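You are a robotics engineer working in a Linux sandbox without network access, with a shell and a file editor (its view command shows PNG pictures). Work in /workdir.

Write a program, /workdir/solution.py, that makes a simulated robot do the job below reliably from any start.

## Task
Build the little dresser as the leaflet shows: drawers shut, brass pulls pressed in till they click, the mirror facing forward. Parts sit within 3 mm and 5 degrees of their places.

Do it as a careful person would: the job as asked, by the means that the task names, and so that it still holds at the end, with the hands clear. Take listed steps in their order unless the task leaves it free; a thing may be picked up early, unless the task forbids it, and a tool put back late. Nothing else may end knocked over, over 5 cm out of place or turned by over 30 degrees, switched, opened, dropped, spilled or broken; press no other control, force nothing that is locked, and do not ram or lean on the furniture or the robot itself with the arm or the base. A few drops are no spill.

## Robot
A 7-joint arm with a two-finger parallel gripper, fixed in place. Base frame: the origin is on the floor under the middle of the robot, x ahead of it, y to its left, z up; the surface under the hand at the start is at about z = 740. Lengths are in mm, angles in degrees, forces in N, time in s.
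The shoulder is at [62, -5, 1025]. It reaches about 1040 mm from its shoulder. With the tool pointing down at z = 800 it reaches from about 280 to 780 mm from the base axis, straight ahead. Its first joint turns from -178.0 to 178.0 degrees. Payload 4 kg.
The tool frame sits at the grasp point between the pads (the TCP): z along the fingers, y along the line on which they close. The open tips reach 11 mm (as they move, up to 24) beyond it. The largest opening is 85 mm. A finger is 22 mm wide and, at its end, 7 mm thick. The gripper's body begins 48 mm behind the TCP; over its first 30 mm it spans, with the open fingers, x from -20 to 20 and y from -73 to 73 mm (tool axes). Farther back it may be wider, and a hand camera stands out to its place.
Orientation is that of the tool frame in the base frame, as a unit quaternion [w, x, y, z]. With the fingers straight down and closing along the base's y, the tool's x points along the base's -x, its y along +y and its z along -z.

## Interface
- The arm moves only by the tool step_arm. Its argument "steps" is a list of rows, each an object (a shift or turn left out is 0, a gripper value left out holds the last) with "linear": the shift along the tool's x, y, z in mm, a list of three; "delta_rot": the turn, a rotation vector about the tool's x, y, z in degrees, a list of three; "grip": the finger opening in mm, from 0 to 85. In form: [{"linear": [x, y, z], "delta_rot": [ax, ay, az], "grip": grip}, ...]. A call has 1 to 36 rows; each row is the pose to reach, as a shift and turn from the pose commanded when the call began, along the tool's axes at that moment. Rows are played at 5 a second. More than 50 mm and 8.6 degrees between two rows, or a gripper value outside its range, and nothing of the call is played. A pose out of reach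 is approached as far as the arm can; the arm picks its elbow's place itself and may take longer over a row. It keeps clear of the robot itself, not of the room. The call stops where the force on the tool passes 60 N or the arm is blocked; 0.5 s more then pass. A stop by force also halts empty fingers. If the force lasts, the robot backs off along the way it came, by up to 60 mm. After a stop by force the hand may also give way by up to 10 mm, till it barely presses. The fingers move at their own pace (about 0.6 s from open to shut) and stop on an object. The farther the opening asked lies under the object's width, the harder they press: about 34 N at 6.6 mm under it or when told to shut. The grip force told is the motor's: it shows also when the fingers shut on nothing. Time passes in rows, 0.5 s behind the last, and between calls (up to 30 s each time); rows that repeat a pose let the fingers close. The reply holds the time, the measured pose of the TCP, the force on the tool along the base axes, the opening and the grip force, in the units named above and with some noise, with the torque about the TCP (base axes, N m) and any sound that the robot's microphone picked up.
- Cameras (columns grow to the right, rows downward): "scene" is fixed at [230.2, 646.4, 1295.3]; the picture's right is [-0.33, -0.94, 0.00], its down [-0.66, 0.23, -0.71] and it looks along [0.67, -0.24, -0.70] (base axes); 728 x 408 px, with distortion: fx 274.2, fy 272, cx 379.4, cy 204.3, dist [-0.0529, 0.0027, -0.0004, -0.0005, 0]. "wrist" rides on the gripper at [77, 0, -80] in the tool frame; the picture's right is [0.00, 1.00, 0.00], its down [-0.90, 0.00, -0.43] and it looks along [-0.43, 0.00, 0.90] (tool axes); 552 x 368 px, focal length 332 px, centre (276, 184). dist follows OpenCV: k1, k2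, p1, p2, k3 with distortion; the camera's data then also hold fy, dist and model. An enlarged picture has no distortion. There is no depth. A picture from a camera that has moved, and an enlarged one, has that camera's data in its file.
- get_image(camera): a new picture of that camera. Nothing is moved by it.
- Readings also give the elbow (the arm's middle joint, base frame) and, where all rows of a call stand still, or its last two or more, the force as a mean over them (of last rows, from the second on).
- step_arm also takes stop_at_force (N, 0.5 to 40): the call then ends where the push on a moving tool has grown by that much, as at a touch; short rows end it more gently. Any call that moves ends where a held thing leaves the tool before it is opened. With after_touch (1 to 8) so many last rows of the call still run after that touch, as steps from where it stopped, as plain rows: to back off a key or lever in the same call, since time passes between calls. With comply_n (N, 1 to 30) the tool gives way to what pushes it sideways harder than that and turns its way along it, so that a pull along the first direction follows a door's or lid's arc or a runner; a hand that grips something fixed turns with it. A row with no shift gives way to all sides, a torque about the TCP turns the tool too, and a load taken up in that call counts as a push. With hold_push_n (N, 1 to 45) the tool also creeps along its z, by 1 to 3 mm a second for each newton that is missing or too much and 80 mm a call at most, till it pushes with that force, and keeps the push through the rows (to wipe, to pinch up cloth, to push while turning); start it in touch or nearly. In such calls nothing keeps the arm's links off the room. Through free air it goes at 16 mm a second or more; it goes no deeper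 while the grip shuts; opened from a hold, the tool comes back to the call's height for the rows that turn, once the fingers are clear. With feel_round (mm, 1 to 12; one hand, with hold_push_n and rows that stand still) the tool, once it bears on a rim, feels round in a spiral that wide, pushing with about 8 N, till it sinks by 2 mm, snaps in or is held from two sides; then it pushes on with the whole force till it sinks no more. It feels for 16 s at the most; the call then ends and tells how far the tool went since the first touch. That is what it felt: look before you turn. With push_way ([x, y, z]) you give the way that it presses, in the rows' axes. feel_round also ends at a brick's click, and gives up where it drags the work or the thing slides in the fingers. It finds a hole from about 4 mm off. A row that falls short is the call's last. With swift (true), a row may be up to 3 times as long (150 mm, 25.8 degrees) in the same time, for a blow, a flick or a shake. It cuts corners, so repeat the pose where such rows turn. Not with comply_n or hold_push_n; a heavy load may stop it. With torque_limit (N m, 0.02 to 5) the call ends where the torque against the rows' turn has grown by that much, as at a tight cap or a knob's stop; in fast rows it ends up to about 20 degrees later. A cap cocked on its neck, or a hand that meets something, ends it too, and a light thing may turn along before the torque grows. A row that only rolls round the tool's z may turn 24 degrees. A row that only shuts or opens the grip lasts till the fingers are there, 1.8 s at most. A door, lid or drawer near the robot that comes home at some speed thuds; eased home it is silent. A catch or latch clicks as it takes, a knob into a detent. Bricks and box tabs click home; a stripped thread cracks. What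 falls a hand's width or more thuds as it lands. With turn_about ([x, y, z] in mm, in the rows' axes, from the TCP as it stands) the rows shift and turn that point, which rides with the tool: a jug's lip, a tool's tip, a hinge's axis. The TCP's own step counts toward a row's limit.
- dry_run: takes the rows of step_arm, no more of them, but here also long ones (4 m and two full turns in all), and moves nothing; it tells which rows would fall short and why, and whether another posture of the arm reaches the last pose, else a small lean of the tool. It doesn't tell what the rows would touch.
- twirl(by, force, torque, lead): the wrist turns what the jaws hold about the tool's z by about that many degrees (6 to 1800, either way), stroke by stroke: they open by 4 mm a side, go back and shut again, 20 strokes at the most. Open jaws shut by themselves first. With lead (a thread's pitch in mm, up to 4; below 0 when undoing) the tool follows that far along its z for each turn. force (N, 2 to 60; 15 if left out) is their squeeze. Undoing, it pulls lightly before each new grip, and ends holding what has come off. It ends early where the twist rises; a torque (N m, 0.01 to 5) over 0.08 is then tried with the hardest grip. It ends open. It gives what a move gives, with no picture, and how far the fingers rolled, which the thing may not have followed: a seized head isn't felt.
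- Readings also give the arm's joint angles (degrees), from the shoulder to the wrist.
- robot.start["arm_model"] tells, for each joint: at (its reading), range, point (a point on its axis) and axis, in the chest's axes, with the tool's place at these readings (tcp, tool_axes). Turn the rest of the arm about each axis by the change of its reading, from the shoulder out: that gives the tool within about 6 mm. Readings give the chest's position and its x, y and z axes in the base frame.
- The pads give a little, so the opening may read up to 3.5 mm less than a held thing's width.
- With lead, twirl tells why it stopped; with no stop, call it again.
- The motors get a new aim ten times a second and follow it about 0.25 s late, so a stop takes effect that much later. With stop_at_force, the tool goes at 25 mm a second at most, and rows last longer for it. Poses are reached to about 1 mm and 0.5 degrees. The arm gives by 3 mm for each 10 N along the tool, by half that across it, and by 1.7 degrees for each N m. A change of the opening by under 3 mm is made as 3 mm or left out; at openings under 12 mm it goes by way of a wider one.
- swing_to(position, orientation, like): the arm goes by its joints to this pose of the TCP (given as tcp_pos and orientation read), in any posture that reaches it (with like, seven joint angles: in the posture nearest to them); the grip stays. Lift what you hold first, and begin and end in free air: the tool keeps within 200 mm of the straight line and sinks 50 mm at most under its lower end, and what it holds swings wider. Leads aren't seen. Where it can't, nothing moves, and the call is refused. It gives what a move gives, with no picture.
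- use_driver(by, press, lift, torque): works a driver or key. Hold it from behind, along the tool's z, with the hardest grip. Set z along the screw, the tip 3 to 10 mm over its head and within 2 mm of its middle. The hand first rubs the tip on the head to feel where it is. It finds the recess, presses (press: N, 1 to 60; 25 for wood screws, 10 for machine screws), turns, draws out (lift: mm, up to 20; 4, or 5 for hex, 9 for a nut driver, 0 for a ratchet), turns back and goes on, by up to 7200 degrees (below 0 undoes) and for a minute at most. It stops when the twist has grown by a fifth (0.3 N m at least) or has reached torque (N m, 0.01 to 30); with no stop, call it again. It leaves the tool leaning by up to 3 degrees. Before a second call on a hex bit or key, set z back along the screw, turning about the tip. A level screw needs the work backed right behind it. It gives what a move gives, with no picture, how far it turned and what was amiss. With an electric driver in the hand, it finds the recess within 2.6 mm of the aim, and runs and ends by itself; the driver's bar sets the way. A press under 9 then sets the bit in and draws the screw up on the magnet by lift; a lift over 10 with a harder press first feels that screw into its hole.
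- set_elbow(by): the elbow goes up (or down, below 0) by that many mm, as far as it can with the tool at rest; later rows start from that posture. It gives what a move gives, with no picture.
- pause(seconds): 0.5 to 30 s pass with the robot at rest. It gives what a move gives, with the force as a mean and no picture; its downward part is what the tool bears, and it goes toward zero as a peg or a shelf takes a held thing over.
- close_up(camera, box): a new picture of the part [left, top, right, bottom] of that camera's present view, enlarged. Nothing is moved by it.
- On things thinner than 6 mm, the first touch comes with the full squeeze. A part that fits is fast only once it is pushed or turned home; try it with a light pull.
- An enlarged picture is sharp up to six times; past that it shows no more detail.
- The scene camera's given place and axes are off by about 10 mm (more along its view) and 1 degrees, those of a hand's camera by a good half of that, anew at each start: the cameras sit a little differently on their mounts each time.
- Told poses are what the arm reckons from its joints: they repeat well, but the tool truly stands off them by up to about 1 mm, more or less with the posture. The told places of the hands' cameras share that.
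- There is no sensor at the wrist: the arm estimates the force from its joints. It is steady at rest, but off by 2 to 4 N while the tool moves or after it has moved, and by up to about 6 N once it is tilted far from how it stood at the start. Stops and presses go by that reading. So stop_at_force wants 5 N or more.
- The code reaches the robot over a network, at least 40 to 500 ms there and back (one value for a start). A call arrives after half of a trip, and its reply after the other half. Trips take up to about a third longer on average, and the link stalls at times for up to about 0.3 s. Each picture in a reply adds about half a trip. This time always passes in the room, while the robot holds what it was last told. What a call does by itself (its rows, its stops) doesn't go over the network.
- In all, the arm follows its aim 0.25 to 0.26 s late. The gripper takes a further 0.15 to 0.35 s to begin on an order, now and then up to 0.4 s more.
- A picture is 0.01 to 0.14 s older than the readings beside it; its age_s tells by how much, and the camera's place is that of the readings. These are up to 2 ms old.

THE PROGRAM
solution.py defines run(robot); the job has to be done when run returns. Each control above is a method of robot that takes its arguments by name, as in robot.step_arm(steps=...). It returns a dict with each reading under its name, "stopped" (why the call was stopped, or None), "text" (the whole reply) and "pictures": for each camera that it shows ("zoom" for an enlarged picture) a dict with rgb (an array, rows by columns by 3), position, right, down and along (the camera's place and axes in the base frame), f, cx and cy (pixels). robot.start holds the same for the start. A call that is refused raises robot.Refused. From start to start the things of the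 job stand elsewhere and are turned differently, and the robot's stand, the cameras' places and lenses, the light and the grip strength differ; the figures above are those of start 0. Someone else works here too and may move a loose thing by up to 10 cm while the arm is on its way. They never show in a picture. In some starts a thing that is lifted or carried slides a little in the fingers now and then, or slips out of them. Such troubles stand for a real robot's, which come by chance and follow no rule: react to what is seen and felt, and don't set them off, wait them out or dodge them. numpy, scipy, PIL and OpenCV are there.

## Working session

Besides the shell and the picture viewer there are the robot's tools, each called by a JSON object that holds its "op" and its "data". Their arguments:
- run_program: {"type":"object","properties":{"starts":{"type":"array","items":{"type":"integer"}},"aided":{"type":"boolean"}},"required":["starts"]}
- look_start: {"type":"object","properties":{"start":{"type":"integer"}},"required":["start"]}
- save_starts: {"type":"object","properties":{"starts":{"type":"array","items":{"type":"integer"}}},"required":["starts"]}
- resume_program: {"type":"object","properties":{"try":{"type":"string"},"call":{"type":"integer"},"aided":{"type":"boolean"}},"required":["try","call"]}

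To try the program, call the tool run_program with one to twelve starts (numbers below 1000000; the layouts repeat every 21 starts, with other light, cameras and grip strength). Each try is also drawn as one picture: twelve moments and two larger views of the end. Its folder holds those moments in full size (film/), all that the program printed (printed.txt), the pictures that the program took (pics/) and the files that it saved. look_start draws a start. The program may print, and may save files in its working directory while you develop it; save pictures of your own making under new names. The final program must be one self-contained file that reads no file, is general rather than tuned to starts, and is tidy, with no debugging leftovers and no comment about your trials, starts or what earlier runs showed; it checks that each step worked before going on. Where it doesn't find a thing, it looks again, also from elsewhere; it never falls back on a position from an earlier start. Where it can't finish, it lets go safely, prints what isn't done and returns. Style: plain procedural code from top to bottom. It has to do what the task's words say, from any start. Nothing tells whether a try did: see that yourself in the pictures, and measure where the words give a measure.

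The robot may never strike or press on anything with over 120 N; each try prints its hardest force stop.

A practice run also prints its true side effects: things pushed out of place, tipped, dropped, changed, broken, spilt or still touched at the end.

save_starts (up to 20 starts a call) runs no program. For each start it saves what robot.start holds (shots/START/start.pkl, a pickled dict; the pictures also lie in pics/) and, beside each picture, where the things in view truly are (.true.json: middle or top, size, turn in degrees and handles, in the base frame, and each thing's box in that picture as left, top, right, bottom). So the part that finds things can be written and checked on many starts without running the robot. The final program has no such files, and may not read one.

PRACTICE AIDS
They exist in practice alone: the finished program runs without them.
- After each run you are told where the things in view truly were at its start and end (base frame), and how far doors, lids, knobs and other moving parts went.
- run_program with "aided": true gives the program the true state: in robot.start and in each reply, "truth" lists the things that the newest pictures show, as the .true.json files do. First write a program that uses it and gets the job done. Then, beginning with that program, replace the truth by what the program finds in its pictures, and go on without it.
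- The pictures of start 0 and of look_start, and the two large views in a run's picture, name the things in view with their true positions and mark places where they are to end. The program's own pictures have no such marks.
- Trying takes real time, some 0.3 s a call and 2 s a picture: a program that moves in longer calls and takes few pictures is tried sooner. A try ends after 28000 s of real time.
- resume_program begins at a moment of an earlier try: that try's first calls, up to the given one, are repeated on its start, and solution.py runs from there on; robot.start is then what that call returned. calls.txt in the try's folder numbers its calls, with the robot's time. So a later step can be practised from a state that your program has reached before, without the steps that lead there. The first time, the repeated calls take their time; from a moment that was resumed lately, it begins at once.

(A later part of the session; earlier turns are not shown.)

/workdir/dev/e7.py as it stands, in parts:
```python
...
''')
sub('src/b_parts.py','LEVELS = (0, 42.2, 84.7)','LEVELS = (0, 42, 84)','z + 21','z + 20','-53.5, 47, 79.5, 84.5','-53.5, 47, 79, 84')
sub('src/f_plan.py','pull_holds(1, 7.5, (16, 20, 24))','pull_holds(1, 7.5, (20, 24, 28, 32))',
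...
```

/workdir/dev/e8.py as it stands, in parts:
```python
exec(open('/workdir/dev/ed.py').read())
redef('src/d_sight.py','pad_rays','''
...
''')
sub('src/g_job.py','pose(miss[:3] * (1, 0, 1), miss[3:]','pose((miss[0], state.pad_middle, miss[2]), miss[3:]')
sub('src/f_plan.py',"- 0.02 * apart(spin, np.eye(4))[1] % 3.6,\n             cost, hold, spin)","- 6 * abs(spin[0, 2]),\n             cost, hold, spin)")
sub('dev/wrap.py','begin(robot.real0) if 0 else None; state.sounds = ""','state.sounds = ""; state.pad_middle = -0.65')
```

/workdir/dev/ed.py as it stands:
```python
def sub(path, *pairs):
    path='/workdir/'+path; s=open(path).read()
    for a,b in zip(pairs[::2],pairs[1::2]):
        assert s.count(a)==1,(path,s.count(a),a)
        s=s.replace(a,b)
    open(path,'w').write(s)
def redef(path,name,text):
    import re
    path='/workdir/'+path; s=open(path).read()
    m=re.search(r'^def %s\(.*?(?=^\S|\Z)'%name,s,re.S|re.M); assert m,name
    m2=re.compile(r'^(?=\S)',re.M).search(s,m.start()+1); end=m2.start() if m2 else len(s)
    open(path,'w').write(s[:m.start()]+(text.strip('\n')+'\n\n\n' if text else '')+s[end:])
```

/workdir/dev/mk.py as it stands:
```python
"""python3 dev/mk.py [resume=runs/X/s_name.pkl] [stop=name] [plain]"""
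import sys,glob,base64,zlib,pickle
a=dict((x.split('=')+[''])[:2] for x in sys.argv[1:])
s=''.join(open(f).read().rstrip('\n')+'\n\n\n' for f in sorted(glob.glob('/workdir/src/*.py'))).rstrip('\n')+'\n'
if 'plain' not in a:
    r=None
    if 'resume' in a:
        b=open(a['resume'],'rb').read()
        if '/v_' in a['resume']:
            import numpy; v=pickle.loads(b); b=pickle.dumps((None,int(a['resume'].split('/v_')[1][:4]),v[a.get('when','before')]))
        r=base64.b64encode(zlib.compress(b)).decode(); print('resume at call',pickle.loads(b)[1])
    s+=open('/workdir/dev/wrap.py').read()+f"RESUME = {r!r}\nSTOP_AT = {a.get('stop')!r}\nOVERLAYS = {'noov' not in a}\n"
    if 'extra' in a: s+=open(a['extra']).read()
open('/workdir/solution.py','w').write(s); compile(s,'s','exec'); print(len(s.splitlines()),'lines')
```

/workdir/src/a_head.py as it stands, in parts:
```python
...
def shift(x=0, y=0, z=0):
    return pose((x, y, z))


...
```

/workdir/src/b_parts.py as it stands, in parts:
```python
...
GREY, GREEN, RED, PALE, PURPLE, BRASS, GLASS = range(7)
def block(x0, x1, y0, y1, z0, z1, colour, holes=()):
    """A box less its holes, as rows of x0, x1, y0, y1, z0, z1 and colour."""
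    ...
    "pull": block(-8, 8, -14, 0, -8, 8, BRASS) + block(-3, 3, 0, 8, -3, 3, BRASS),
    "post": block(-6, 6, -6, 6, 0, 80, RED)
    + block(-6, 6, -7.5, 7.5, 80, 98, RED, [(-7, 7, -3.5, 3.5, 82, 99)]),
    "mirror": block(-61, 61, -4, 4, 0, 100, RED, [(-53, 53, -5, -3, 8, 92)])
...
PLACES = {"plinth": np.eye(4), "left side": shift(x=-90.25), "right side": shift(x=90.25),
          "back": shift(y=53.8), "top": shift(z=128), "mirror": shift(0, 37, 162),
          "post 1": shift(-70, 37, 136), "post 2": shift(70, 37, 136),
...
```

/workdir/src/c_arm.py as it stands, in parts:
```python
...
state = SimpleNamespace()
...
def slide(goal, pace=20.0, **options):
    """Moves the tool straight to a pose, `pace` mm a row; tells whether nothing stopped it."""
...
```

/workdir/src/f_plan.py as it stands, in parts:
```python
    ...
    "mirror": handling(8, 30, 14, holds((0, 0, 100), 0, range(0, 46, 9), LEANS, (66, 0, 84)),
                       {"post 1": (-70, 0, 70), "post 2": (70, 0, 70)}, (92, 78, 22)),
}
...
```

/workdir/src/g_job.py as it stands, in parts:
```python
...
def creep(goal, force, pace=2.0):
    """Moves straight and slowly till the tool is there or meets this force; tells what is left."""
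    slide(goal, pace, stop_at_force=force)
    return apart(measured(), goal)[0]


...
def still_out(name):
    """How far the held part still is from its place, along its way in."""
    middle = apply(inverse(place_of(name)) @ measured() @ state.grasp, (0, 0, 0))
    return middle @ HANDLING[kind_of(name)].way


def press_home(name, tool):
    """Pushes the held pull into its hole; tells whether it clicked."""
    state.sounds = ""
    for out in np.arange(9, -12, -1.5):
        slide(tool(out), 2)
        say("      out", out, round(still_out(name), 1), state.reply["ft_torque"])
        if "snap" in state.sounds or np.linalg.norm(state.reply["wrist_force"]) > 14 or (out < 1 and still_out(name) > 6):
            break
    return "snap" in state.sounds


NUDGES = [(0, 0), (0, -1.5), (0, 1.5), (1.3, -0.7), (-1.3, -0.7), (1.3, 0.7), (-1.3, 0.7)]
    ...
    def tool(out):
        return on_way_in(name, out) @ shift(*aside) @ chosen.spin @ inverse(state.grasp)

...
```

View /workdir/dev/g1.png

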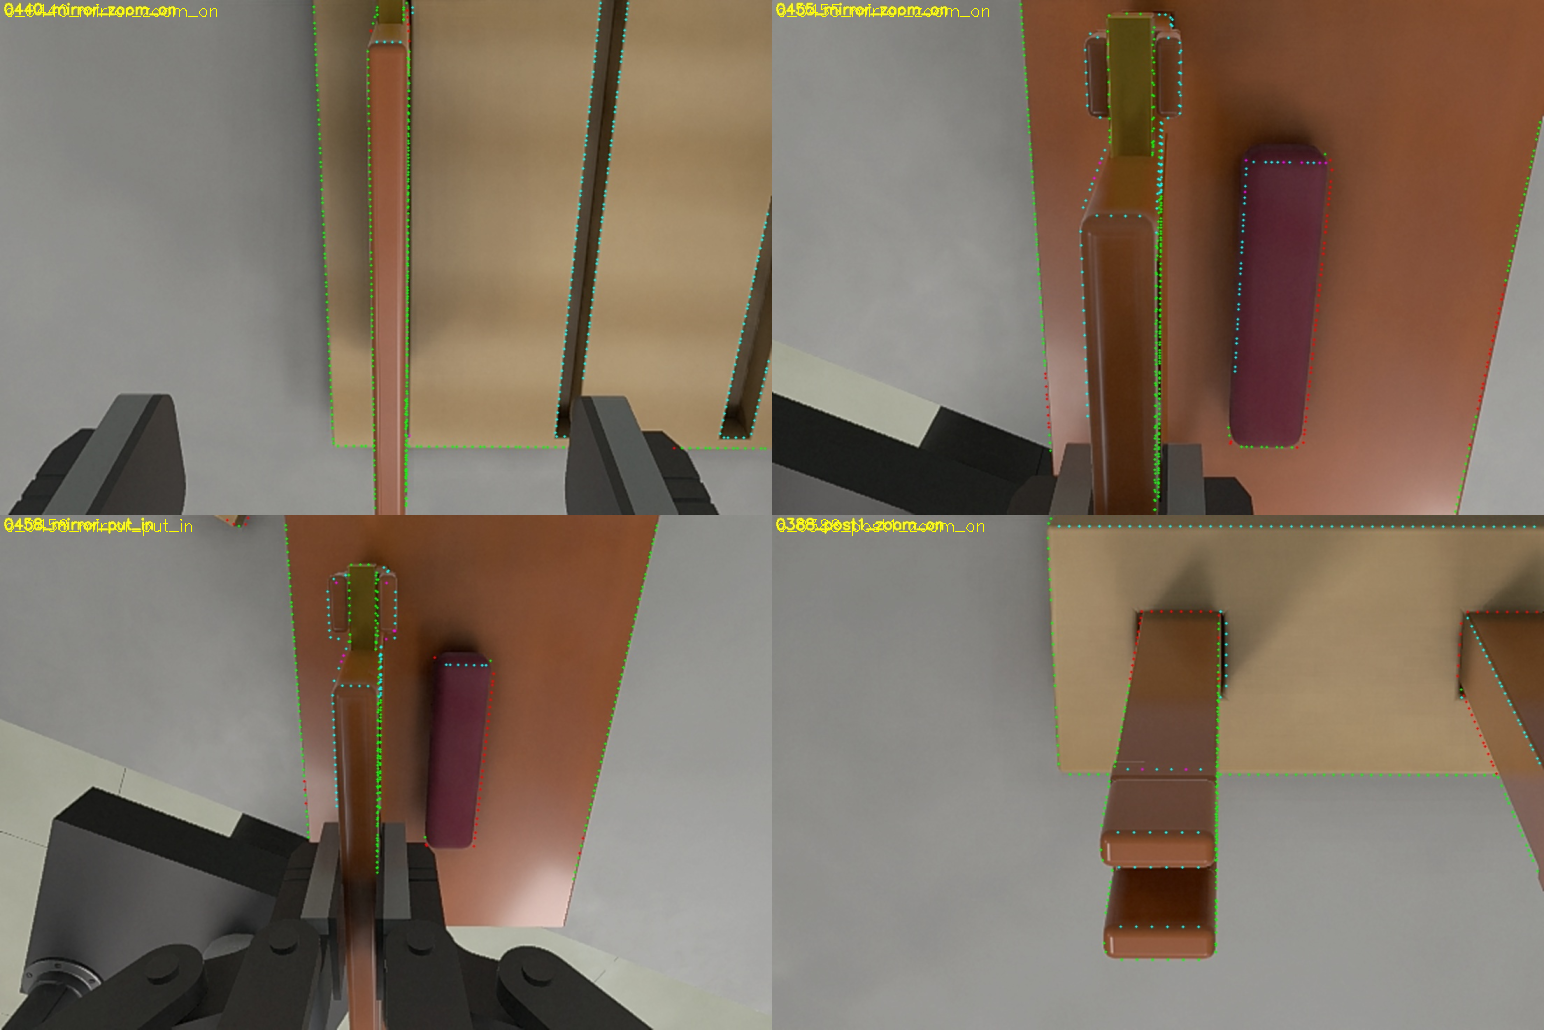

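```bash
cd /workdir && cat > dev/e9.py <<'E'
exec(open('/workdir/dev/ed.py').read())
sub('src/b_parts.py','''block(-6, 6, -6, 6, 0, 80, RED)
    + block(-6, 6, -7.5, 7.5, 80, 98, RED, [(-7, 7, -3.5, 3.5, 82, 99)]),''','''block(-6, 6, -6, 6, 0, 84, RED)
    + block(-6, 6, -7.5, -3.5, 83, 98, RED) + block(-6, 6, 3.5, 7.5, 83, 98, RED),''','shift(0, 37, 162)','shift(0, 37, 164)')
sub('src/f_plan.py','(92, 78, 22)','(90, 76, 20)')
redef('src/g_job.py','press_home','''
def press_home(name, tool):
    """Pushes the held pull into its hole; tells whether it clicked."""
    state.sounds = ""
    creep(tool(-1), 8, pace=1.5)
    for out in range(-3, -12, -2):
        if "snap" in state.sounds or still_out(name) > 5 or np.linalg.norm(state.reply["wrist_force"]) > 14:
            break
        slide(tool(out), 2)
    return "snap" in state.sounds
''')
E
python3 dev/e9.py; python3 dev/mk.py
```

```text
1469 lines
```

{"op": "run_program", "data": {"starts": [1,2,3,4,27,28,29,30,52,53,54,55], "aided": true}}

```text
start 1: the program ran to its end; ended at 660 s after 285 calls; force stops 0; side effects: dc top is still touched; picture: runs/019_start1/film.png
truly, at the start (base frame, mm): dresser plinth middle [497.0, 19.0, 751.0], turned -81.0 degrees; left dresser side middle [569.0, 271.0, 821.0], turned -103.0 degrees; right dresser side middle [556.0, 215.0, 821.0], turned -103.0 degrees; back panel middle [584.0, 341.0, 810.0], turned -13.0 degrees; little drawer middle [328.0, -227.0, 760.0], turned -82.0 degrees; little drawer middle [507.0, -218.0, 760.0], turned -96.0 degrees; little drawer middle [383.0, -423.0, 760.0], turned 177.0 degrees; dresser top middle [355.0, 272.0, 758.0], turned -92.0 degrees; mirror post middle [630.0, -272.0, 793.0], turned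 -104.0 degrees; mirror post middle [617.0, -321.0, 793.0], turned -104.0 degrees; framed mirror middle [597.0, 399.0, 796.0], turned -13.0 degrees; brass pull middle [665.0, -126.0, 755.0], turned -96.0 degrees; brass pull middle [661.0, -166.0, 755.0], turned -96.0 degrees; brass pull middle [657.0, -206.0, 755.0], turned -96.0 degrees
truly, at the end (base frame, mm): dresser plinth middle [497.0, 19.0, 751.0], turned -81.0 degrees; left dresser side middle [506.0, -68.0, 823.0], turned 99.0 degrees; right dresser side middle [480.0, 103.0, 823.0], turned 99.0 degrees; back panel middle [444.0, 9.0, 826.0], turned 99.0 degrees; little drawer middle [506.0, 19.0, 824.0], turned 99.0 degrees; little drawer middle [506.0, 20.0, 782.0], turned 99.0 degrees; little drawer middle [507.0, 19.0, 866.0], turned 99.0 degrees; dresser top middle [498.0, 17.0, 912.0], turned 99.0 degrees; mirror post middle [630.0, -272.0, 793.0], turned -104.0 degrees; mirror post middle [617.0, -321.0, 793.0], turned -104.0 degrees; framed mirror middle [597.0, 399.0, 796.0], turned -13.0 degrees; dresser leaflet middle [815.0, -78.0, 873.0], turned -92.0 degrees; panel rack middle [575.0, 306.0, 750.0], turned -103.0 degrees; post holder middle [624.0, -296.0, 748.0], turned -104.0 degrees
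FAILED at top Trouble('the top does not go into its place')
calls 285 real 1327 s

start 2: the program ran to its end; ended at 486 s after 191 calls; force stops 0; side effects: dc back is still touched; picture: runs/019_start2/film.png
truly, at the start (base frame, mm): dresser plinth middle [303.0, 479.0, 751.0], turned -136.0 degrees; left dresser side middle [251.0, 694.0, 821.0], turned -49.0 degrees; right dresser side middle [288.0, 651.0, 821.0], turned -49.0 degrees; back panel middle [203.0, 747.0, 810.0], turned 41.0 degrees; little drawer middle [379.0, 246.0, 760.0], turned -44.0 degrees; little drawer middle [499.0, 327.0, 760.0], turned -50.0 degrees; little drawer middle [635.0, 156.0, 760.0], turned -170.0 degrees; dresser top middle [-17.0, 646.0, 758.0], turned 134.0 degrees; mirror post middle [637.0, 406.0, 793.0], turned -53.0 degrees; mirror post middle [667.0, 366.0, 793.0], turned -53.0 degrees; framed mirror middle [163.0, 792.0, 796.0], turned 41.0 degrees; brass pull middle [480.0, 571.0, 755.0], turned -50.0 degrees; brass pull middle [505.0, 540.0, 755.0], turned -50.0 degrees; brass pull middle [531.0, 510.0, 755.0], turned -50.0 degrees; panel rack middle [226.0, 719.0, 750.0], turned -49.0 degrees; knob holder middle [505.0, 540.0, 746.0], turned -50.0 degrees
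truly, at the end (base frame, mm): dresser plinth middle [303.0, 479.0, 751.0], turned -136.0 degrees; left dresser side middle [368.0, 538.0, 823.0], turned -136.0 degrees; right dresser side middle [244.0, 416.0, 823.0], turned -136.0 degrees; back panel middle [343.0, 442.0, 940.0], turned -135.0 degrees; little drawer middle [379.0, 246.0, 760.0], turned -44.0 degrees; little drawer middle [499.0, 327.0, 760.0], turned -50.0 degrees; little drawer middle [635.0, 156.0, 760.0], turned -170.0 degrees; dresser top middle [-17.0, 646.0, 758.0], turned 134.0 degrees; mirror post middle [637.0, 406.0, 793.0], turned -53.0 degrees; mirror post middle [667.0, 366.0, 793.0], turned -53.0 degrees; framed mirror middle [163.0, 792.0, 796.0], turned 41.0 degrees; brass pull middle [480.0, 571.0, 755.0], turned -50.0 degrees; brass pull middle [505.0, 540.0, 755.0], turned -50.0 degrees; brass pull middle [531.0, 510.0, 755.0], turned -50.0 degrees; knob holder middle [505.0, 540.0, 746.0], turned -50.0 degrees; dresser leaflet middle [674.0, 601.0, 873.0], turned -49.0 degrees
FAILED at back Trouble('the back does not go into its place')
calls 190 real 1113 s

start 3: the program ran to its end; ended at 394 s after 156 calls; force stops 0; side effects: none; picture: runs/019_start3/film.png
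truly, at the start (base frame, mm): dresser plinth middle [249.0, 360.0, 751.0], turned -146.0 degrees; left dresser side middle [222.0, 691.0, 821.0], turned -46.0 degrees; right dresser side middle [262.0, 650.0, 821.0], turned -46.0 degrees; back panel middle [171.0, 741.0, 810.0], turned 44.0 degrees; little drawer middle [359.0, 176.0, 760.0], turned -44.0 degrees; little drawer middle [492.0, 297.0, 760.0], turned -47.0 degrees; little drawer middle [619.0, 68.0, 760.0], turned -150.0 degrees; dresser top middle [63.0, 507.0, 758.0], turned 140.0 degrees; mirror post middle [615.0, 385.0, 793.0], turned -53.0 degrees; mirror post middle [645.0, 345.0, 793.0], turned -53.0 degrees; framed mirror middle [129.0, 784.0, 796.0], turned 44.0 degrees; brass pull middle [498.0, 497.0, 755.0], turned -52.0 degrees; brass pull middle [523.0, 465.0, 755.0], turned -52.0 degrees; brass pull middle [548.0, 434.0, 755.0], turned -52.0 degrees
truly, at the end (base frame, mm): dresser plinth middle [249.0, 360.0, 751.0], turned -146.0 degrees; left dresser side middle [175.0, 315.0, 822.0], turned 34.0 degrees; right dresser side middle [319.0, 411.0, 822.0], turned 33.0 degrees; back panel middle [220.0, 405.0, 825.0], turned 34.0 degrees; little drawer middle [359.0, 176.0, 760.0], turned -44.0 degrees; little drawer middle [492.0, 297.0, 760.0], turned -47.0 degrees; little drawer middle [619.0, 68.0, 760.0], turned -150.0 degrees; dresser top middle [63.0, 507.0, 758.0], turned 140.0 degrees; mirror post middle [615.0, 385.0, 793.0], turned -53.0 degrees; mirror post middle [645.0, 345.0, 793.0], turned -53.0 degrees; framed mirror middle [129.0, 784.0, 796.0], turned 44.0 degrees; brass pull middle [498.0, 497.0, 755.0], turned -52.0 degrees; brass pull middle [523.0, 465.0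, 755.0], turned -52.0 degrees; brass pull middle [548.0, 434.0, 755.0], turned -52.0 degrees; knob holder middle [523.0, 465.0, 746.0], turned -52.0 degrees; post holder middle [630.0, 365.0, 748.0], turned -53.0 degrees
FAILED at drawer 1 Trouble('no way to bring the drawer 1 to its place')
calls 155 real 908 s

start 4: the program ran to its end; ended at 776 s after 320 calls; force stops 0; side effects: none; picture: runs/019_start4/film.png
truly, at the start (base frame, mm): dresser plinth middle [284.0, 329.0, 751.0], turned -86.0 degrees; left dresser side middle [192.0, 634.0, 821.0], turned -70.0 degrees; right dresser side middle [211.0, 580.0, 821.0], turned -70.0 degrees; back panel middle [166.0, 701.0, 810.0], turned 20.0 degrees; little drawer middle [435.0, 136.0, 760.0], turned -46.0 degrees; little drawer middle [559.0, 237.0, 760.0], turned -49.0 degrees; little drawer middle [670.0, 36.0, 760.0], turned -120.0 degrees; dresser top middle [31.0, 490.0, 758.0], turned 137.0 degrees; mirror post middle [719.0, 243.0, 793.0], turned -40.0 degrees; mirror post middle [757.0, 211.0, 793.0], turned -40.0 degrees; framed mirror middle [146.0, 757.0, 796.0], turned 20.0 degrees
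truly, at the end (base frame, mm): dresser plinth middle [284.0, 329.0, 751.0], turned -86.0 degrees; left dresser side middle [287.0, 242.0, 822.0], turned 94.0 degrees; right dresser side middle [274.0, 415.0, 822.0], turned 94.0 degrees; back panel middle [230.0, 325.0, 825.0], turned 94.0 degrees; dresser top middle [284.0, 329.0, 908.0], turned 94.0 degrees; mirror post middle [719.0, 243.0, 793.0], turned -40.0 degrees; mirror post middle [757.0, 211.0, 793.0], turned -40.0 degrees; framed mirror middle [146.0, 757.0, 796.0], turned 20.0 degrees; brass pull middle [571.0, 413.0, 755.0], turned -74.0 degrees; brass pull middle [634.0, 69.0, 751.0], turned -115.0 degrees; post holder middle [738.0, 227.0, 748.0], turned -40.0 degrees; knob holder middle [571.0, 413.0, 746.0], turned -74.0 degrees
FAILED at pull 2 Trouble('the arm was stopped on its way: the held thing left the tool; the commanded pose is now the measured one')
calls 319 real 1401 s

start 27: the program ran to its end; ended at 193 s after 83 calls; force stops 0; side effects: none; picture: runs/019_start27/film.png
truly, at the start (base frame, mm): dresser plinth middle [551.0, 84.0, 751.0], turned 172.0 degrees; left dresser side middle [574.0, 307.0, 821.0], turned -109.0 degrees; right dresser side middle [555.0, 253.0, 821.0], turned -109.0 degrees; back panel middle [595.0, 375.0, 810.0], turned -19.0 degrees; little drawer middle [360.0, -106.0, 760.0], turned -90.0 degrees; little drawer middle [514.0, -232.0, 760.0], turned -90.0 degrees; little drawer middle [448.0, -424.0, 760.0], turned -163.0 degrees; dresser top middle [348.0, 307.0, 758.0], turned 79.0 degrees; mirror post middle [622.0, -269.0, 793.0], turned -88.0 degrees; mirror post middle [624.0, -319.0, 793.0], turned -88.0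 degrees; framed mirror middle [615.0, 432.0, 796.0], turned -19.0 degrees; brass pull middle [626.0, -60.0, 755.0], turned -94.0 degrees; panel rack middle [583.0, 341.0, 750.0], turned -109.0 degrees
truly, at the end (base frame, mm): dresser plinth middle [551.0, 84.0, 751.0], turned 172.0 degrees; left dresser side middle [574.0, 307.0, 821.0], turned -109.0 degrees; right dresser side middle [507.0, 145.0, 770.0], turned -123.0 degrees; back panel middle [595.0, 375.0, 810.0], turned -19.0 degrees; little drawer middle [360.0, -106.0, 760.0], turned -90.0 degrees; little drawer middle [514.0, -232.0, 760.0], turned -90.0 degrees; little drawer middle [448.0, -424.0, 760.0], turned -163.0 degrees; dresser top middle [348.0, 307.0, 758.0], turned 79.0 degrees; mirror post middle [622.0, -269.0, 793.0], turned -88.0 degrees; mirror post middle [624.0, -319.0, 793.0], turned -88.0 degrees; framed mirror middle [615.0, 432.0, 796.0], turned -19.0 degrees; brass pull middle [626.0, -60.0, 755.0], turned -94.0 degrees; panel rack middle [583.0, 341.0, 750.0], turned -109.0 degrees; knob holder middle [623.0, -100.0, 746.0], turned -94.0 degrees; dresser leaflet middle [826.0, -72.0, 873.0], turned -88.0 degrees
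FAILED at right side Trouble('the arm was stopped on its way: the held thing left the tool; the commanded pose is now the measured one')
calls 83 real 674 s

start 28: the program ran to its end; ended at 519 s after 188 calls; force stops 0; side effects: dc back is still touched; picture: runs/019_start28/film.png
truly, at the start (base frame, mm): dresser plinth middle [518.0, 188.0, 751.0], turned 175.0 degrees; left dresser side middle [570.0, 404.0, 821.0], turned -82.0 degrees; right dresser side middle [578.0, 348.0, 821.0], turned -82.0 degrees; back panel middle [558.0, 474.0, 810.0], turned 8.0 degrees; little drawer middle [360.0, -43.0, 760.0], turned -89.0 degrees; little drawer middle [506.0, -28.0, 760.0], turned -90.0 degrees; little drawer middle [385.0, -289.0, 760.0], turned 179.0 degrees; dresser top middle [344.0, 483.0, 758.0], turned -97.0 degrees; mirror post middle [587.0, -166.0, 793.0], turned -123.0 degrees; mirror post middle [560.0, -208.0, 793.0], turned -123.0 degrees; framed mirror middle [550.0, 534.0, 796.0], turned 8.0 degrees; brass pull middle [677.0, 63.0, 755.0], turned -104.0 degrees; brass pull middle [667.0, 25.0, 755.0], turned -104.0 degrees; brass pull middle [657.0, -14.0, 755.0], turned -104.0 degrees; knob holder middle [667.0, 25.0, 746.0], turned -104.0 degrees
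truly, at the end (base frame, mm): dresser plinth middle [518.0, 188.0, 751.0], turned 175.0 degrees; left dresser side middle [604.0, 176.0, 822.0], turned 175.0 degrees; right dresser side middle [431.0, 191.0, 822.0], turned 175.0 degrees; back panel middle [499.0, 136.0, 993.0], turned 175.0 degrees; little drawer middle [360.0, -43.0, 760.0], turned -89.0 degrees; little drawer middle [506.0, -28.0, 760.0], turned -90.0 degrees; little drawer middle [385.0, -289.0, 760.0], turned 179.0 degrees; dresser top middle [344.0, 483.0, 758.0], turned -97.0 degrees; mirror post middle [587.0, -166.0, 793.0], turned -123.0 degrees; mirror post middle [560.0, -208.0, 793.0], turned -123.0 degrees; framed mirror middle [550.0, 534.0, 796.0], turned 8.0 degrees; brass pull middle [667.0, 25.0, 755.0], turned -104.0 degrees; knob holder middle [667.0, 25.0, 746.0], turned -104.0 degrees; dresser leaflet middle [823.0, 236.0, 873.0], turned -93.0 degrees; panel rack middle [563.0, 439.0, 750.0], turned -82.0 degrees; post holder middle [573.0, -187.0, 748.0], turned -123.0 degrees
FAILED at back Trouble('the back does not go into its place')
calls 188 real 1096 s

start 29: the program ran to its end; ended at 362 s after 159 calls; force stops 0; side effects: dc drawer2 is still touched; picture: runs/019_start29/film.png
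truly, at the start (base frame, mm): dresser plinth middle [566.0, 59.0, 751.0], turned 176.0 degrees; left dresser side middle [586.0, 248.0, 821.0], turned -84.0 degrees; right dresser side middle [592.0, 191.0, 821.0], turned -84.0 degrees; back panel middle [576.0, 319.0, 810.0], turned 6.0 degrees; little drawer middle [340.0, -138.0, 760.0], turned -83.0 degrees; little drawer middle [490.0, -193.0, 760.0], turned -87.0 degrees; little drawer middle [388.0, -384.0, 760.0], turned 168.0 degrees; dresser top middle [367.0, 287.0, 758.0], turned -100.0 degrees; mirror post middle [696.0, -311.0, 793.0], turned -124.0 degrees; mirror post middle [668.0, -352.0, 793.0], turned -124.0 degrees; framed mirror middle [570.0, 378.0, 796.0], turned 6.0 degrees; brass pull middle [671.0, -143.0, 755.0], turned -113.0 degrees; brass pull middle [655.0, -180.0, 755.0], turned -113.0 degrees; brass pull middle [640.0, -217.0, 755.0], turned -113.0 degrees; panel rack middle [580.0, 283.0, 750.0], turned -84.0 degrees; dresser leaflet middle [830.0, 52.0, 873.0], turned -92.0 degrees
truly, at the end (base frame, mm): dresser plinth middle [566.0, 59.0, 751.0], turned 176.0 degrees; left dresser side middle [653.0, 49.0, 822.0], turned 176.0 degrees; right dresser side middle [480.0, 61.0, 822.0], turned 176.0 degrees; back panel middle [564.0, 5.0, 825.0], turned 176.0 degrees; little drawer middle [340.0, -138.0, 760.0], turned -83.0 degrees; little drawer middle [490.0, -193.0, 760.0], turned -87.0 degrees; little drawer middle [388.0, -384.0, 821.0], turned 168.0 degrees; dresser top middle [367.0, 287.0, 758.0], turned -100.0 degrees; mirror post middle [696.0, -311.0, 793.0], turned -124.0 degrees; mirror post middle [668.0, -352.0, 793.0], turned -124.0 degrees; brass pull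 middle [671.0, -143.0, 755.0], turned -113.0 degrees; brass pull middle [655.0, -180.0, 755.0], turned -113.0 degrees; brass pull middle [640.0, -217.0, 755.0], turned -113.0 degrees; post holder middle [682.0, -331.0, 748.0], turned -124.0 degrees; knob holder middle [655.0, -180.0, 746.0], turned -113.0 degrees
FAILED at drawer 1 Trouble('no clear way for the arm')
calls 159 real 893 s

start 30: the program ran to its end; ended at 706 s after 303 calls; force stops 0; side effects: none; picture: runs/019_start30/film.png
truly, at the start (base frame, mm): dresser plinth middle [455.0, -28.0, 751.0], turned -74.0 degrees; left dresser side middle [556.0, 212.0, 821.0], turned -92.0 degrees; right dresser side middle [555.0, 156.0, 821.0], turned -92.0 degrees; back panel middle [556.0, 284.0, 810.0], turned -2.0 degrees; little drawer middle [326.0, -275.0, 760.0], turned -88.0 degrees; little drawer middle [494.0, -275.0, 760.0], turned -87.0 degrees; little drawer middle [454.0, -477.0, 760.0], turned -165.0 degrees; dresser top middle [332.0, 230.0, 758.0], turned -88.0 degrees; mirror post middle [675.0, -339.0, 793.0], turned -85.0 degrees; mirror post middle [680.0, -388.0, 793.0], turned -85.0 degrees; framed mirror middle [558.0, 344.0, 796.0], turned -2.0 degrees; brass pull middle [604.0, -119.0, 755.0], turned -99.0 degrees; brass pull middle [598.0, -159.0, 755.0], turned -99.0 degrees; brass pull middle [592.0, -198.0, 755.0], turned -99.0 degrees; knob holder middle [598.0, -159.0, 746.0], turned -99.0 degrees; dresser leaflet middle [814.0, -58.0, 873.0], turned -91.0 degrees
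truly, at the end (base frame, mm): dresser plinth middle [455.0, -28.0, 751.0], turned -74.0 degrees; left dresser side middle [474.0, -113.0, 822.0], turned 106.0 degrees; right dresser side middle [428.0, 54.0, 822.0], turned 105.0 degrees; back panel middle [403.0, -42.0, 825.0], turned 106.0 degrees; little drawer middle [465.0, -27.0, 866.0], turned 106.0 degrees; little drawer middle [464.0, -26.0, 782.0], turned 106.0 degrees; little drawer middle [464.0, -26.0, 824.0], turned 106.0 degrees; dresser top middle [454.0, -28.0, 908.0], turned 106.0 degrees; mirror post middle [675.0, -339.0, 793.0], turned -85.0 degrees; mirror post middle [680.0, -388.0, 793.0], turned -85.0 degrees; framed mirror middle [558.0, 344.0, 796.0], turned -2.0 degrees; brass pull middle [604.0, -119.0, 755.0], turned -99.0 degrees; brass pull middle [598.0, -159.0, 755.0], turned -99.0 degrees; brass pull middle [521.0, -10.0, 783.0], turned 106.0 degrees; knob holder middle [598.0, -159.0, 746.0], turned -99.0 degrees; dresser leaflet middle [814.0, -58.0, 873.0], turned -91.0 degrees
FAILED at pull 2 Trouble('no way to bring the pull 2 to its place')
calls 303 real 1431 s

start 52: the program ran to its end; ended at 514 s after 194 calls; force stops 0; side effects: dc back is still touched; picture: runs/019_start52/film.png
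truly, at the start (base frame, mm): dresser plinth middle [283.0, 408.0, 751.0], turned 40.0 degrees; left dresser side middle [210.0, 646.0, 821.0], turned -39.0 degrees; right dresser side middle [254.0, 610.0, 821.0], turned -39.0 degrees; back panel middle [153.0, 690.0, 810.0], turned 51.0 degrees; little drawer middle [409.0, 165.0, 760.0], turned -48.0 degrees; little drawer middle [512.0, 265.0, 760.0], turned -38.0 degrees; little drawer middle [620.0, 125.0, 760.0], turned -136.0 degrees; dresser top middle [41.0, 512.0, 758.0], turned -51.0 degrees; mirror post middle [663.0, 302.0, 793.0], turned -61.0 degrees; mirror post middle [687.0, 258.0, 793.0], turned -61.0 degrees; framed mirror middle [107.0, 728.0, 796.0], turned 51.0 degrees; brass pull middle [491.0, 468.0, 755.0], turned -45.0 degrees; brass pull middle [519.0, 440.0, 755.0], turned -45.0 degrees; brass pull middle [547.0, 411.0, 755.0], turned -45.0 degrees
truly, at the end (base frame, mm): dresser plinth middle [283.0, 408.0, 751.0], turned 40.0 degrees; left dresser side middle [214.0, 356.0, 822.0], turned 40.0 degrees; right dresser side middle [347.0, 467.0, 822.0], turned 40.0 degrees; back panel middle [258.0, 460.0, 992.0], turned 40.0 degrees; little drawer middle [409.0, 165.0, 760.0], turned -48.0 degrees; little drawer middle [512.0, 265.0, 760.0], turned -38.0 degrees; little drawer middle [620.0, 125.0, 760.0], turned -136.0 degrees; dresser top middle [41.0, 512.0, 758.0], turned -51.0 degrees; framed mirror middle [107.0, 728.0, 796.0], turned 51.0 degrees; brass pull middle [519.0, 440.0, 755.0], turned -45.0 degrees; brass pull middle [547.0, 411.0, 755.0], turned -45.0 degrees; panel rack middle [181.0, 667.0, 750.0], turned -39.0 degrees; knob holder middle [519.0, 440.0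, 746.0], turned -45.0 degrees
FAILED at back Trouble('the back does not go into its place')
calls 193 real 1096 s

start 53: the program ran to its end; ended at 372 s after 160 calls; force stops 0; side effects: dc drawer1 is still touched; picture: runs/019_start53/film.png
truly, at the start (base frame, mm): dresser plinth middle [408.0, 158.0, 751.0], turned 15.0 degrees; left dresser side middle [608.0, 380.0, 821.0], turned -91.0 degrees; right dresser side middle [607.0, 323.0, 821.0], turned -91.0 degrees; back panel middle [607.0, 451.0, 810.0], turned -1.0 degrees; little drawer middle [346.0, -118.0, 760.0], turned -84.0 degrees; little drawer middle [497.0, -85.0, 760.0], turned -90.0 degrees; little drawer middle [417.0, -304.0, 760.0], turned -178.0 degrees; dresser top middle [394.0, 443.0, 758.0], turned -83.0 degrees; mirror post middle [605.0, -86.0, 793.0], turned -98.0 degrees; mirror post middle [598.0, -135.0, 793.0], turned -98.0 degrees; framed mirror middle [608.0, 511.0, 796.0], turned -1.0 degrees; brass pull middle [674.0, -1.0, 755.0], turned -91.0 degrees; brass pull middle [673.0, -41.0, 755.0], turned -91.0 degrees; brass pull middle [672.0, -81.0, 755.0], turned -91.0 degrees; post holder middle [602.0, -111.0, 748.0], turned -98.0 degrees; knob holder middle [673.0, -41.0, 746.0], turned -91.0 degrees
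truly, at the end (base frame, mm): dresser plinth middle [408.0, 158.0, 751.0], turned 15.0 degrees; left dresser side middle [493.0, 177.0, 822.0], turned -165.0 degrees; right dresser side middle [325.0, 131.0, 822.0], turned -165.0 degrees; back panel middle [423.0, 106.0, 825.0], turned -164.0 degrees; little drawer middle [346.0, -118.0, 760.0], turned -84.0 degrees; little drawer middle [496.0, -85.0, 820.0], turned -90.0 degrees; little drawer middle [417.0, -304.0, 760.0], turned -178.0 degrees; dresser top middle [394.0, 443.0, 758.0], turned -83.0 degrees; mirror post middle [605.0, -86.0, 793.0], turned -98.0 degrees; mirror post middle [598.0, -135.0, 793.0], turned -98.0 degrees; framed mirror middle [608.0, 511.0, 796.0], turned -1.0 degrees; brass pull middle [674.0, -1.0, 755.0], turned -91.0 degrees; brass pull middle [673.0, -41.0, 755.0], turned -91.0 degrees; brass pull middle [672.0, -81.0, 755.0], turned -91.0 degrees; post holder middle [602.0, -111.0, 748.0], turned -98.0 degrees; knob holder middle [673.0, -41.0, 746.0], turned -91.0 degrees
FAILED at drawer 1 Trouble('no clear way for the arm')
calls 160 real 870 s

start 54: the program ran to its end; ended at 211 s after 99 calls; force stops 0; side effects: none; picture: runs/019_start54/film.png
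truly, at the start (base frame, mm): dresser plinth middle [359.0, 56.0, 751.0], turned -167.0 degrees; left dresser side middle [526.0, 296.0, 821.0], turned -96.0 degrees; right dresser side middle [520.0, 239.0, 821.0], turned -96.0 degrees; back panel middle [532.0, 367.0, 810.0], turned -6.0 degrees; little drawer middle [278.0, -217.0, 760.0], turned -99.0 degrees; little drawer middle [459.0, -214.0, 760.0], turned -93.0 degrees; little drawer middle [390.0, -437.0, 760.0], turned -159.0 degrees; dresser top middle [317.0, 446.0, 758.0], turned 85.0 degrees; mirror post middle [556.0, -311.0, 793.0], turned -88.0 degrees; mirror post middle [557.0, -361.0, 793.0], turned -88.0 degrees; framed mirror middle [539.0, 427.0, 796.0], turned -6.0 degrees; brass pull middle [561.0, -147.0, 755.0], turned -88.0 degrees; brass pull middle [562.0, -187.0, 755.0], turned -88.0 degrees; brass pull middle [564.0, -226.0, 755.0], turned -88.0 degrees; knob holder middle [562.0, -187.0, 746.0], turned -88.0 degrees; dresser leaflet middle [731.0, -128.0, 873.0], turned -100.0 degrees
truly, at the end (base frame, mm): dresser plinth middle [359.0, 56.0, 751.0], turned -167.0 degrees; left dresser side middle [497.0, 206.0, 768.0], turned 86.0 degrees; right dresser side middle [442.0, 79.0, 822.0], turned 13.0 degrees; back panel middle [532.0, 367.0, 810.0], turned -6.0 degrees; little drawer middle [278.0, -217.0, 760.0], turned -99.0 degrees; little drawer middle [459.0, -214.0, 760.0], turned -93.0 degrees; little drawer middle [390.0, -437.0, 760.0], turned -159.0 degrees; dresser top middle [317.0, 446.0, 758.0], turned 85.0 degrees; mirror post middle [556.0, -311.0, 793.0], turned -88.0 degrees; mirror post middle [557.0, -361.0, 793.0], turned -88.0 degrees; framed mirror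 middle [539.0, 427.0, 796.0], turned -6.0 degrees; brass pull middle [561.0, -147.0, 755.0], turned -88.0 degrees; panel rack middle [528.0, 331.0, 750.0], turned -96.0 degrees
FAILED at left side Trouble('the arm was stopped on its way: the held thing left the tool; the commanded pose is now the measured one')
calls 99 real 750 s

start 55: the program ran to its end; ended at 411 s after 198 calls; force stops 0; side effects: dc drawer1 is still touched; picture: runs/019_start55/film.png
truly, at the start (base frame, mm): dresser plinth middle [410.0, 447.0, 751.0], turned 55.0 degrees; left dresser side middle [264.0, 622.0, 821.0], turned -58.0 degrees; right dresser side middle [295.0, 574.0, 821.0], turned -58.0 degrees; back panel middle [225.0, 682.0, 810.0], turned 32.0 degrees; little drawer middle [445.0, 128.0, 760.0], turned -49.0 degrees; little drawer middle [553.0, 256.0, 760.0], turned -45.0 degrees; little drawer middle [689.0, 22.0, 760.0], turned -153.0 degrees; dresser top middle [34.0, 522.0, 758.0], turned -65.0 degrees; mirror post middle [795.0, 271.0, 793.0], turned -76.0 degrees; mirror post middle [807.0, 222.0, 793.0], turned -76.0 degrees; framed mirror middle [193.0, 732.0, 796.0], turned 32.0 degrees; brass pull middle [605.0, 353.0, 755.0], turned -40.0 degrees; brass pull middle [636.0, 327.0, 755.0], turned -40.0 degrees; brass pull middle [666.0, 302.0, 755.0], turned -40.0 degrees; knob holder middle [636.0, 327.0, 746.0], turned -40.0 degrees; post holder middle [801.0, 247.0, 748.0], turned -76.0 degrees
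truly, at the end (base frame, mm): dresser plinth middle [394.0, 459.0, 751.0], turned 54.0 degrees; left dresser side middle [340.0, 391.0, 822.0], turned 54.0 degrees; right dresser side middle [442.0, 531.0, 822.0], turned 54.0 degrees; back panel middle [351.0, 491.0, 825.0], turned 54.0 degrees; little drawer middle [445.0, 128.0, 760.0], turned -49.0 degrees; little drawer middle [500.0, 372.0, 777.0], turned 55.0 degrees; dresser top middle [34.0, 522.0, 758.0], turned -65.0 degrees; mirror post middle [795.0, 271.0, 793.0], turned -76.0 degrees; framed mirror middle [193.0, 732.0, 796.0], turned 32.0 degrees; brass pull middle [605.0, 353.0, 755.0], turned -40.0 degrees; brass pull middle [636.0, 327.0, 755.0], turned -40.0 degrees; brass pull middle [666.0, 302.0, 755.0], turned -40.0 degrees; knob holder middle [636.0, 327.0, 746.0], turned -40.0 degrees; dresser leaflet middle [684.0, 525.0, 873.0], turned -42.0 degrees; panel rack middle [244.0, 651.0, 750.0], turned -58.0 degrees
FAILED at drawer 1 Trouble('the drawer 1 does not go into its place')
calls 197 real 1010 s
```

```bash
cd /workdir && for s in 27 54 4; do echo "--- $s"; grep -v -E "^  File|^    [a-z~^]|Traceback|^ +[~^]+$" runs/019_start$s/trace.txt | tail -9 | cut -c1-220; tail -5 runs/019_start$s/calls.txt | tr '\n' ';'; echo; done; grep -h heard runs/019*/trace.txt | grep -v snap | cut -c1-200
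```

```text
--- 27
 v77 rack refine 0.56/714 -0.0 0.2 -0.2 -0.1 -0.1 -0.1 e -0.9 0.8 -0.2 -0.5
 v78 right side _stock 0.89/512 0.1 -0.3 0.2 -0.1 -0.0 0.1 e -0.7 -0.2 -0.4 -0.3
 #79 take g26 at [559.6, 248.0, 962.9] F [-1  0 -2] w 26.0  
 #80 take [-0.3  0.1 74.6] at [554.1, 250.3, 888.3] F [-1  0 -1] w 26.0  
 #81 squeeze g0 at [554.0, 250.3, 888.4] F [-1  0 -1] w 9.9  
 #82 take [ -3.    0.  -33.9] at [553.5, 249.9, 922.6] F [-1  0 -3] w 9.9  
!#83 put_in swing_to at [536.5, 196.1, 931.4] F [-1  0 -1] w 0.0 the held thing left the tool 
<run_path>.Trouble: the arm was stopped on its way: the held thing left the tool; the commanded pose is now the measured one

79 180.8 s step_arm;80 185.8 s step_arm;81 187.5 s step_arm;82 190.4 s step_arm;83 192.6 s swing_to;
--- 54
 v93 rack refine 0.72/793 -0.7 -1.7 1.2 -0.1 -0.2 0.0 e 1.1 -0.7 1.2 -0.8
 v94 left side _stock 0.91/513 0.1 0.0 0.0 -0.1 -0.0 -0.1 e 1.5 -0.6 0.8 -0.8
 #95 take g26 at [520.7, 297.6, 963.9] F [0 0 1] w 26.0  
 #96 take [ 2.   1.4 74.6] at [525.0, 298.5, 889.2] F [0 0 1] w 26.0  
 #97 squeeze g0 at [525.0, 298.4, 889.3] F [ 0 -1  1] w 10.0  
 #98 take [ -3.    0.  -33.9] at [525.1, 299.1, 923.6] F [-1 -1 -1] w 10.0  
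!#99 put_in swing_to at [480.1, 270.7, 1003.9] F [-1  0  8] w 0.0 the held thing left the tool 
<run_path>.Trouble: the arm was stopped on its way: the held thing left the tool; the commanded pose is now the measured one

95 199.8 s step_arm;96 204.6 s step_arm;97 206.1 s step_arm;98 208.9 s step_arm;99 211.1 s swing_to;
--- 4
 #311 change_hold [ 0.  0. 15.] at [662.3, 41.0, 769.6] F [0 1 2] w 16.0  
 #312 change_hold [-0.  -0.  -0.7] at [662.4, 41.0, 769.6] F [0 1 2] w 16.0  
 #313 change_hold g20 at [662.3, 41.1, 769.3] F [ 0  1 -2] w 19.6  
 #315 change_hold [13.4  0.3  2.2] at [651.3, 47.9, 767.2] F [ 0  0 -2] w 19.6  
 #317 squeeze g0 at [651.2, 47.8, 766.9] F [ 0  0 -2] w 16.0  
 #318 change_hold [-10.1  -0.1 -28.3] at [650.9, 48.0, 797.3] F [ 0  0 -3] w 16.0  
!#319 put_in swing_to at [648.5, 67.8, 818.2] F [ 1  3 -2] w 0.0 the held thing left the tool 
<run_path>.Trouble: the arm was stopped on its way: the held thing left the tool; the commanded pose is now the measured one

315 769.5 s step_arm;316 769.8 s get_image;317 771.8 s step_arm;318 774.5 s step_arm;319 776.2 s swing_to;
```

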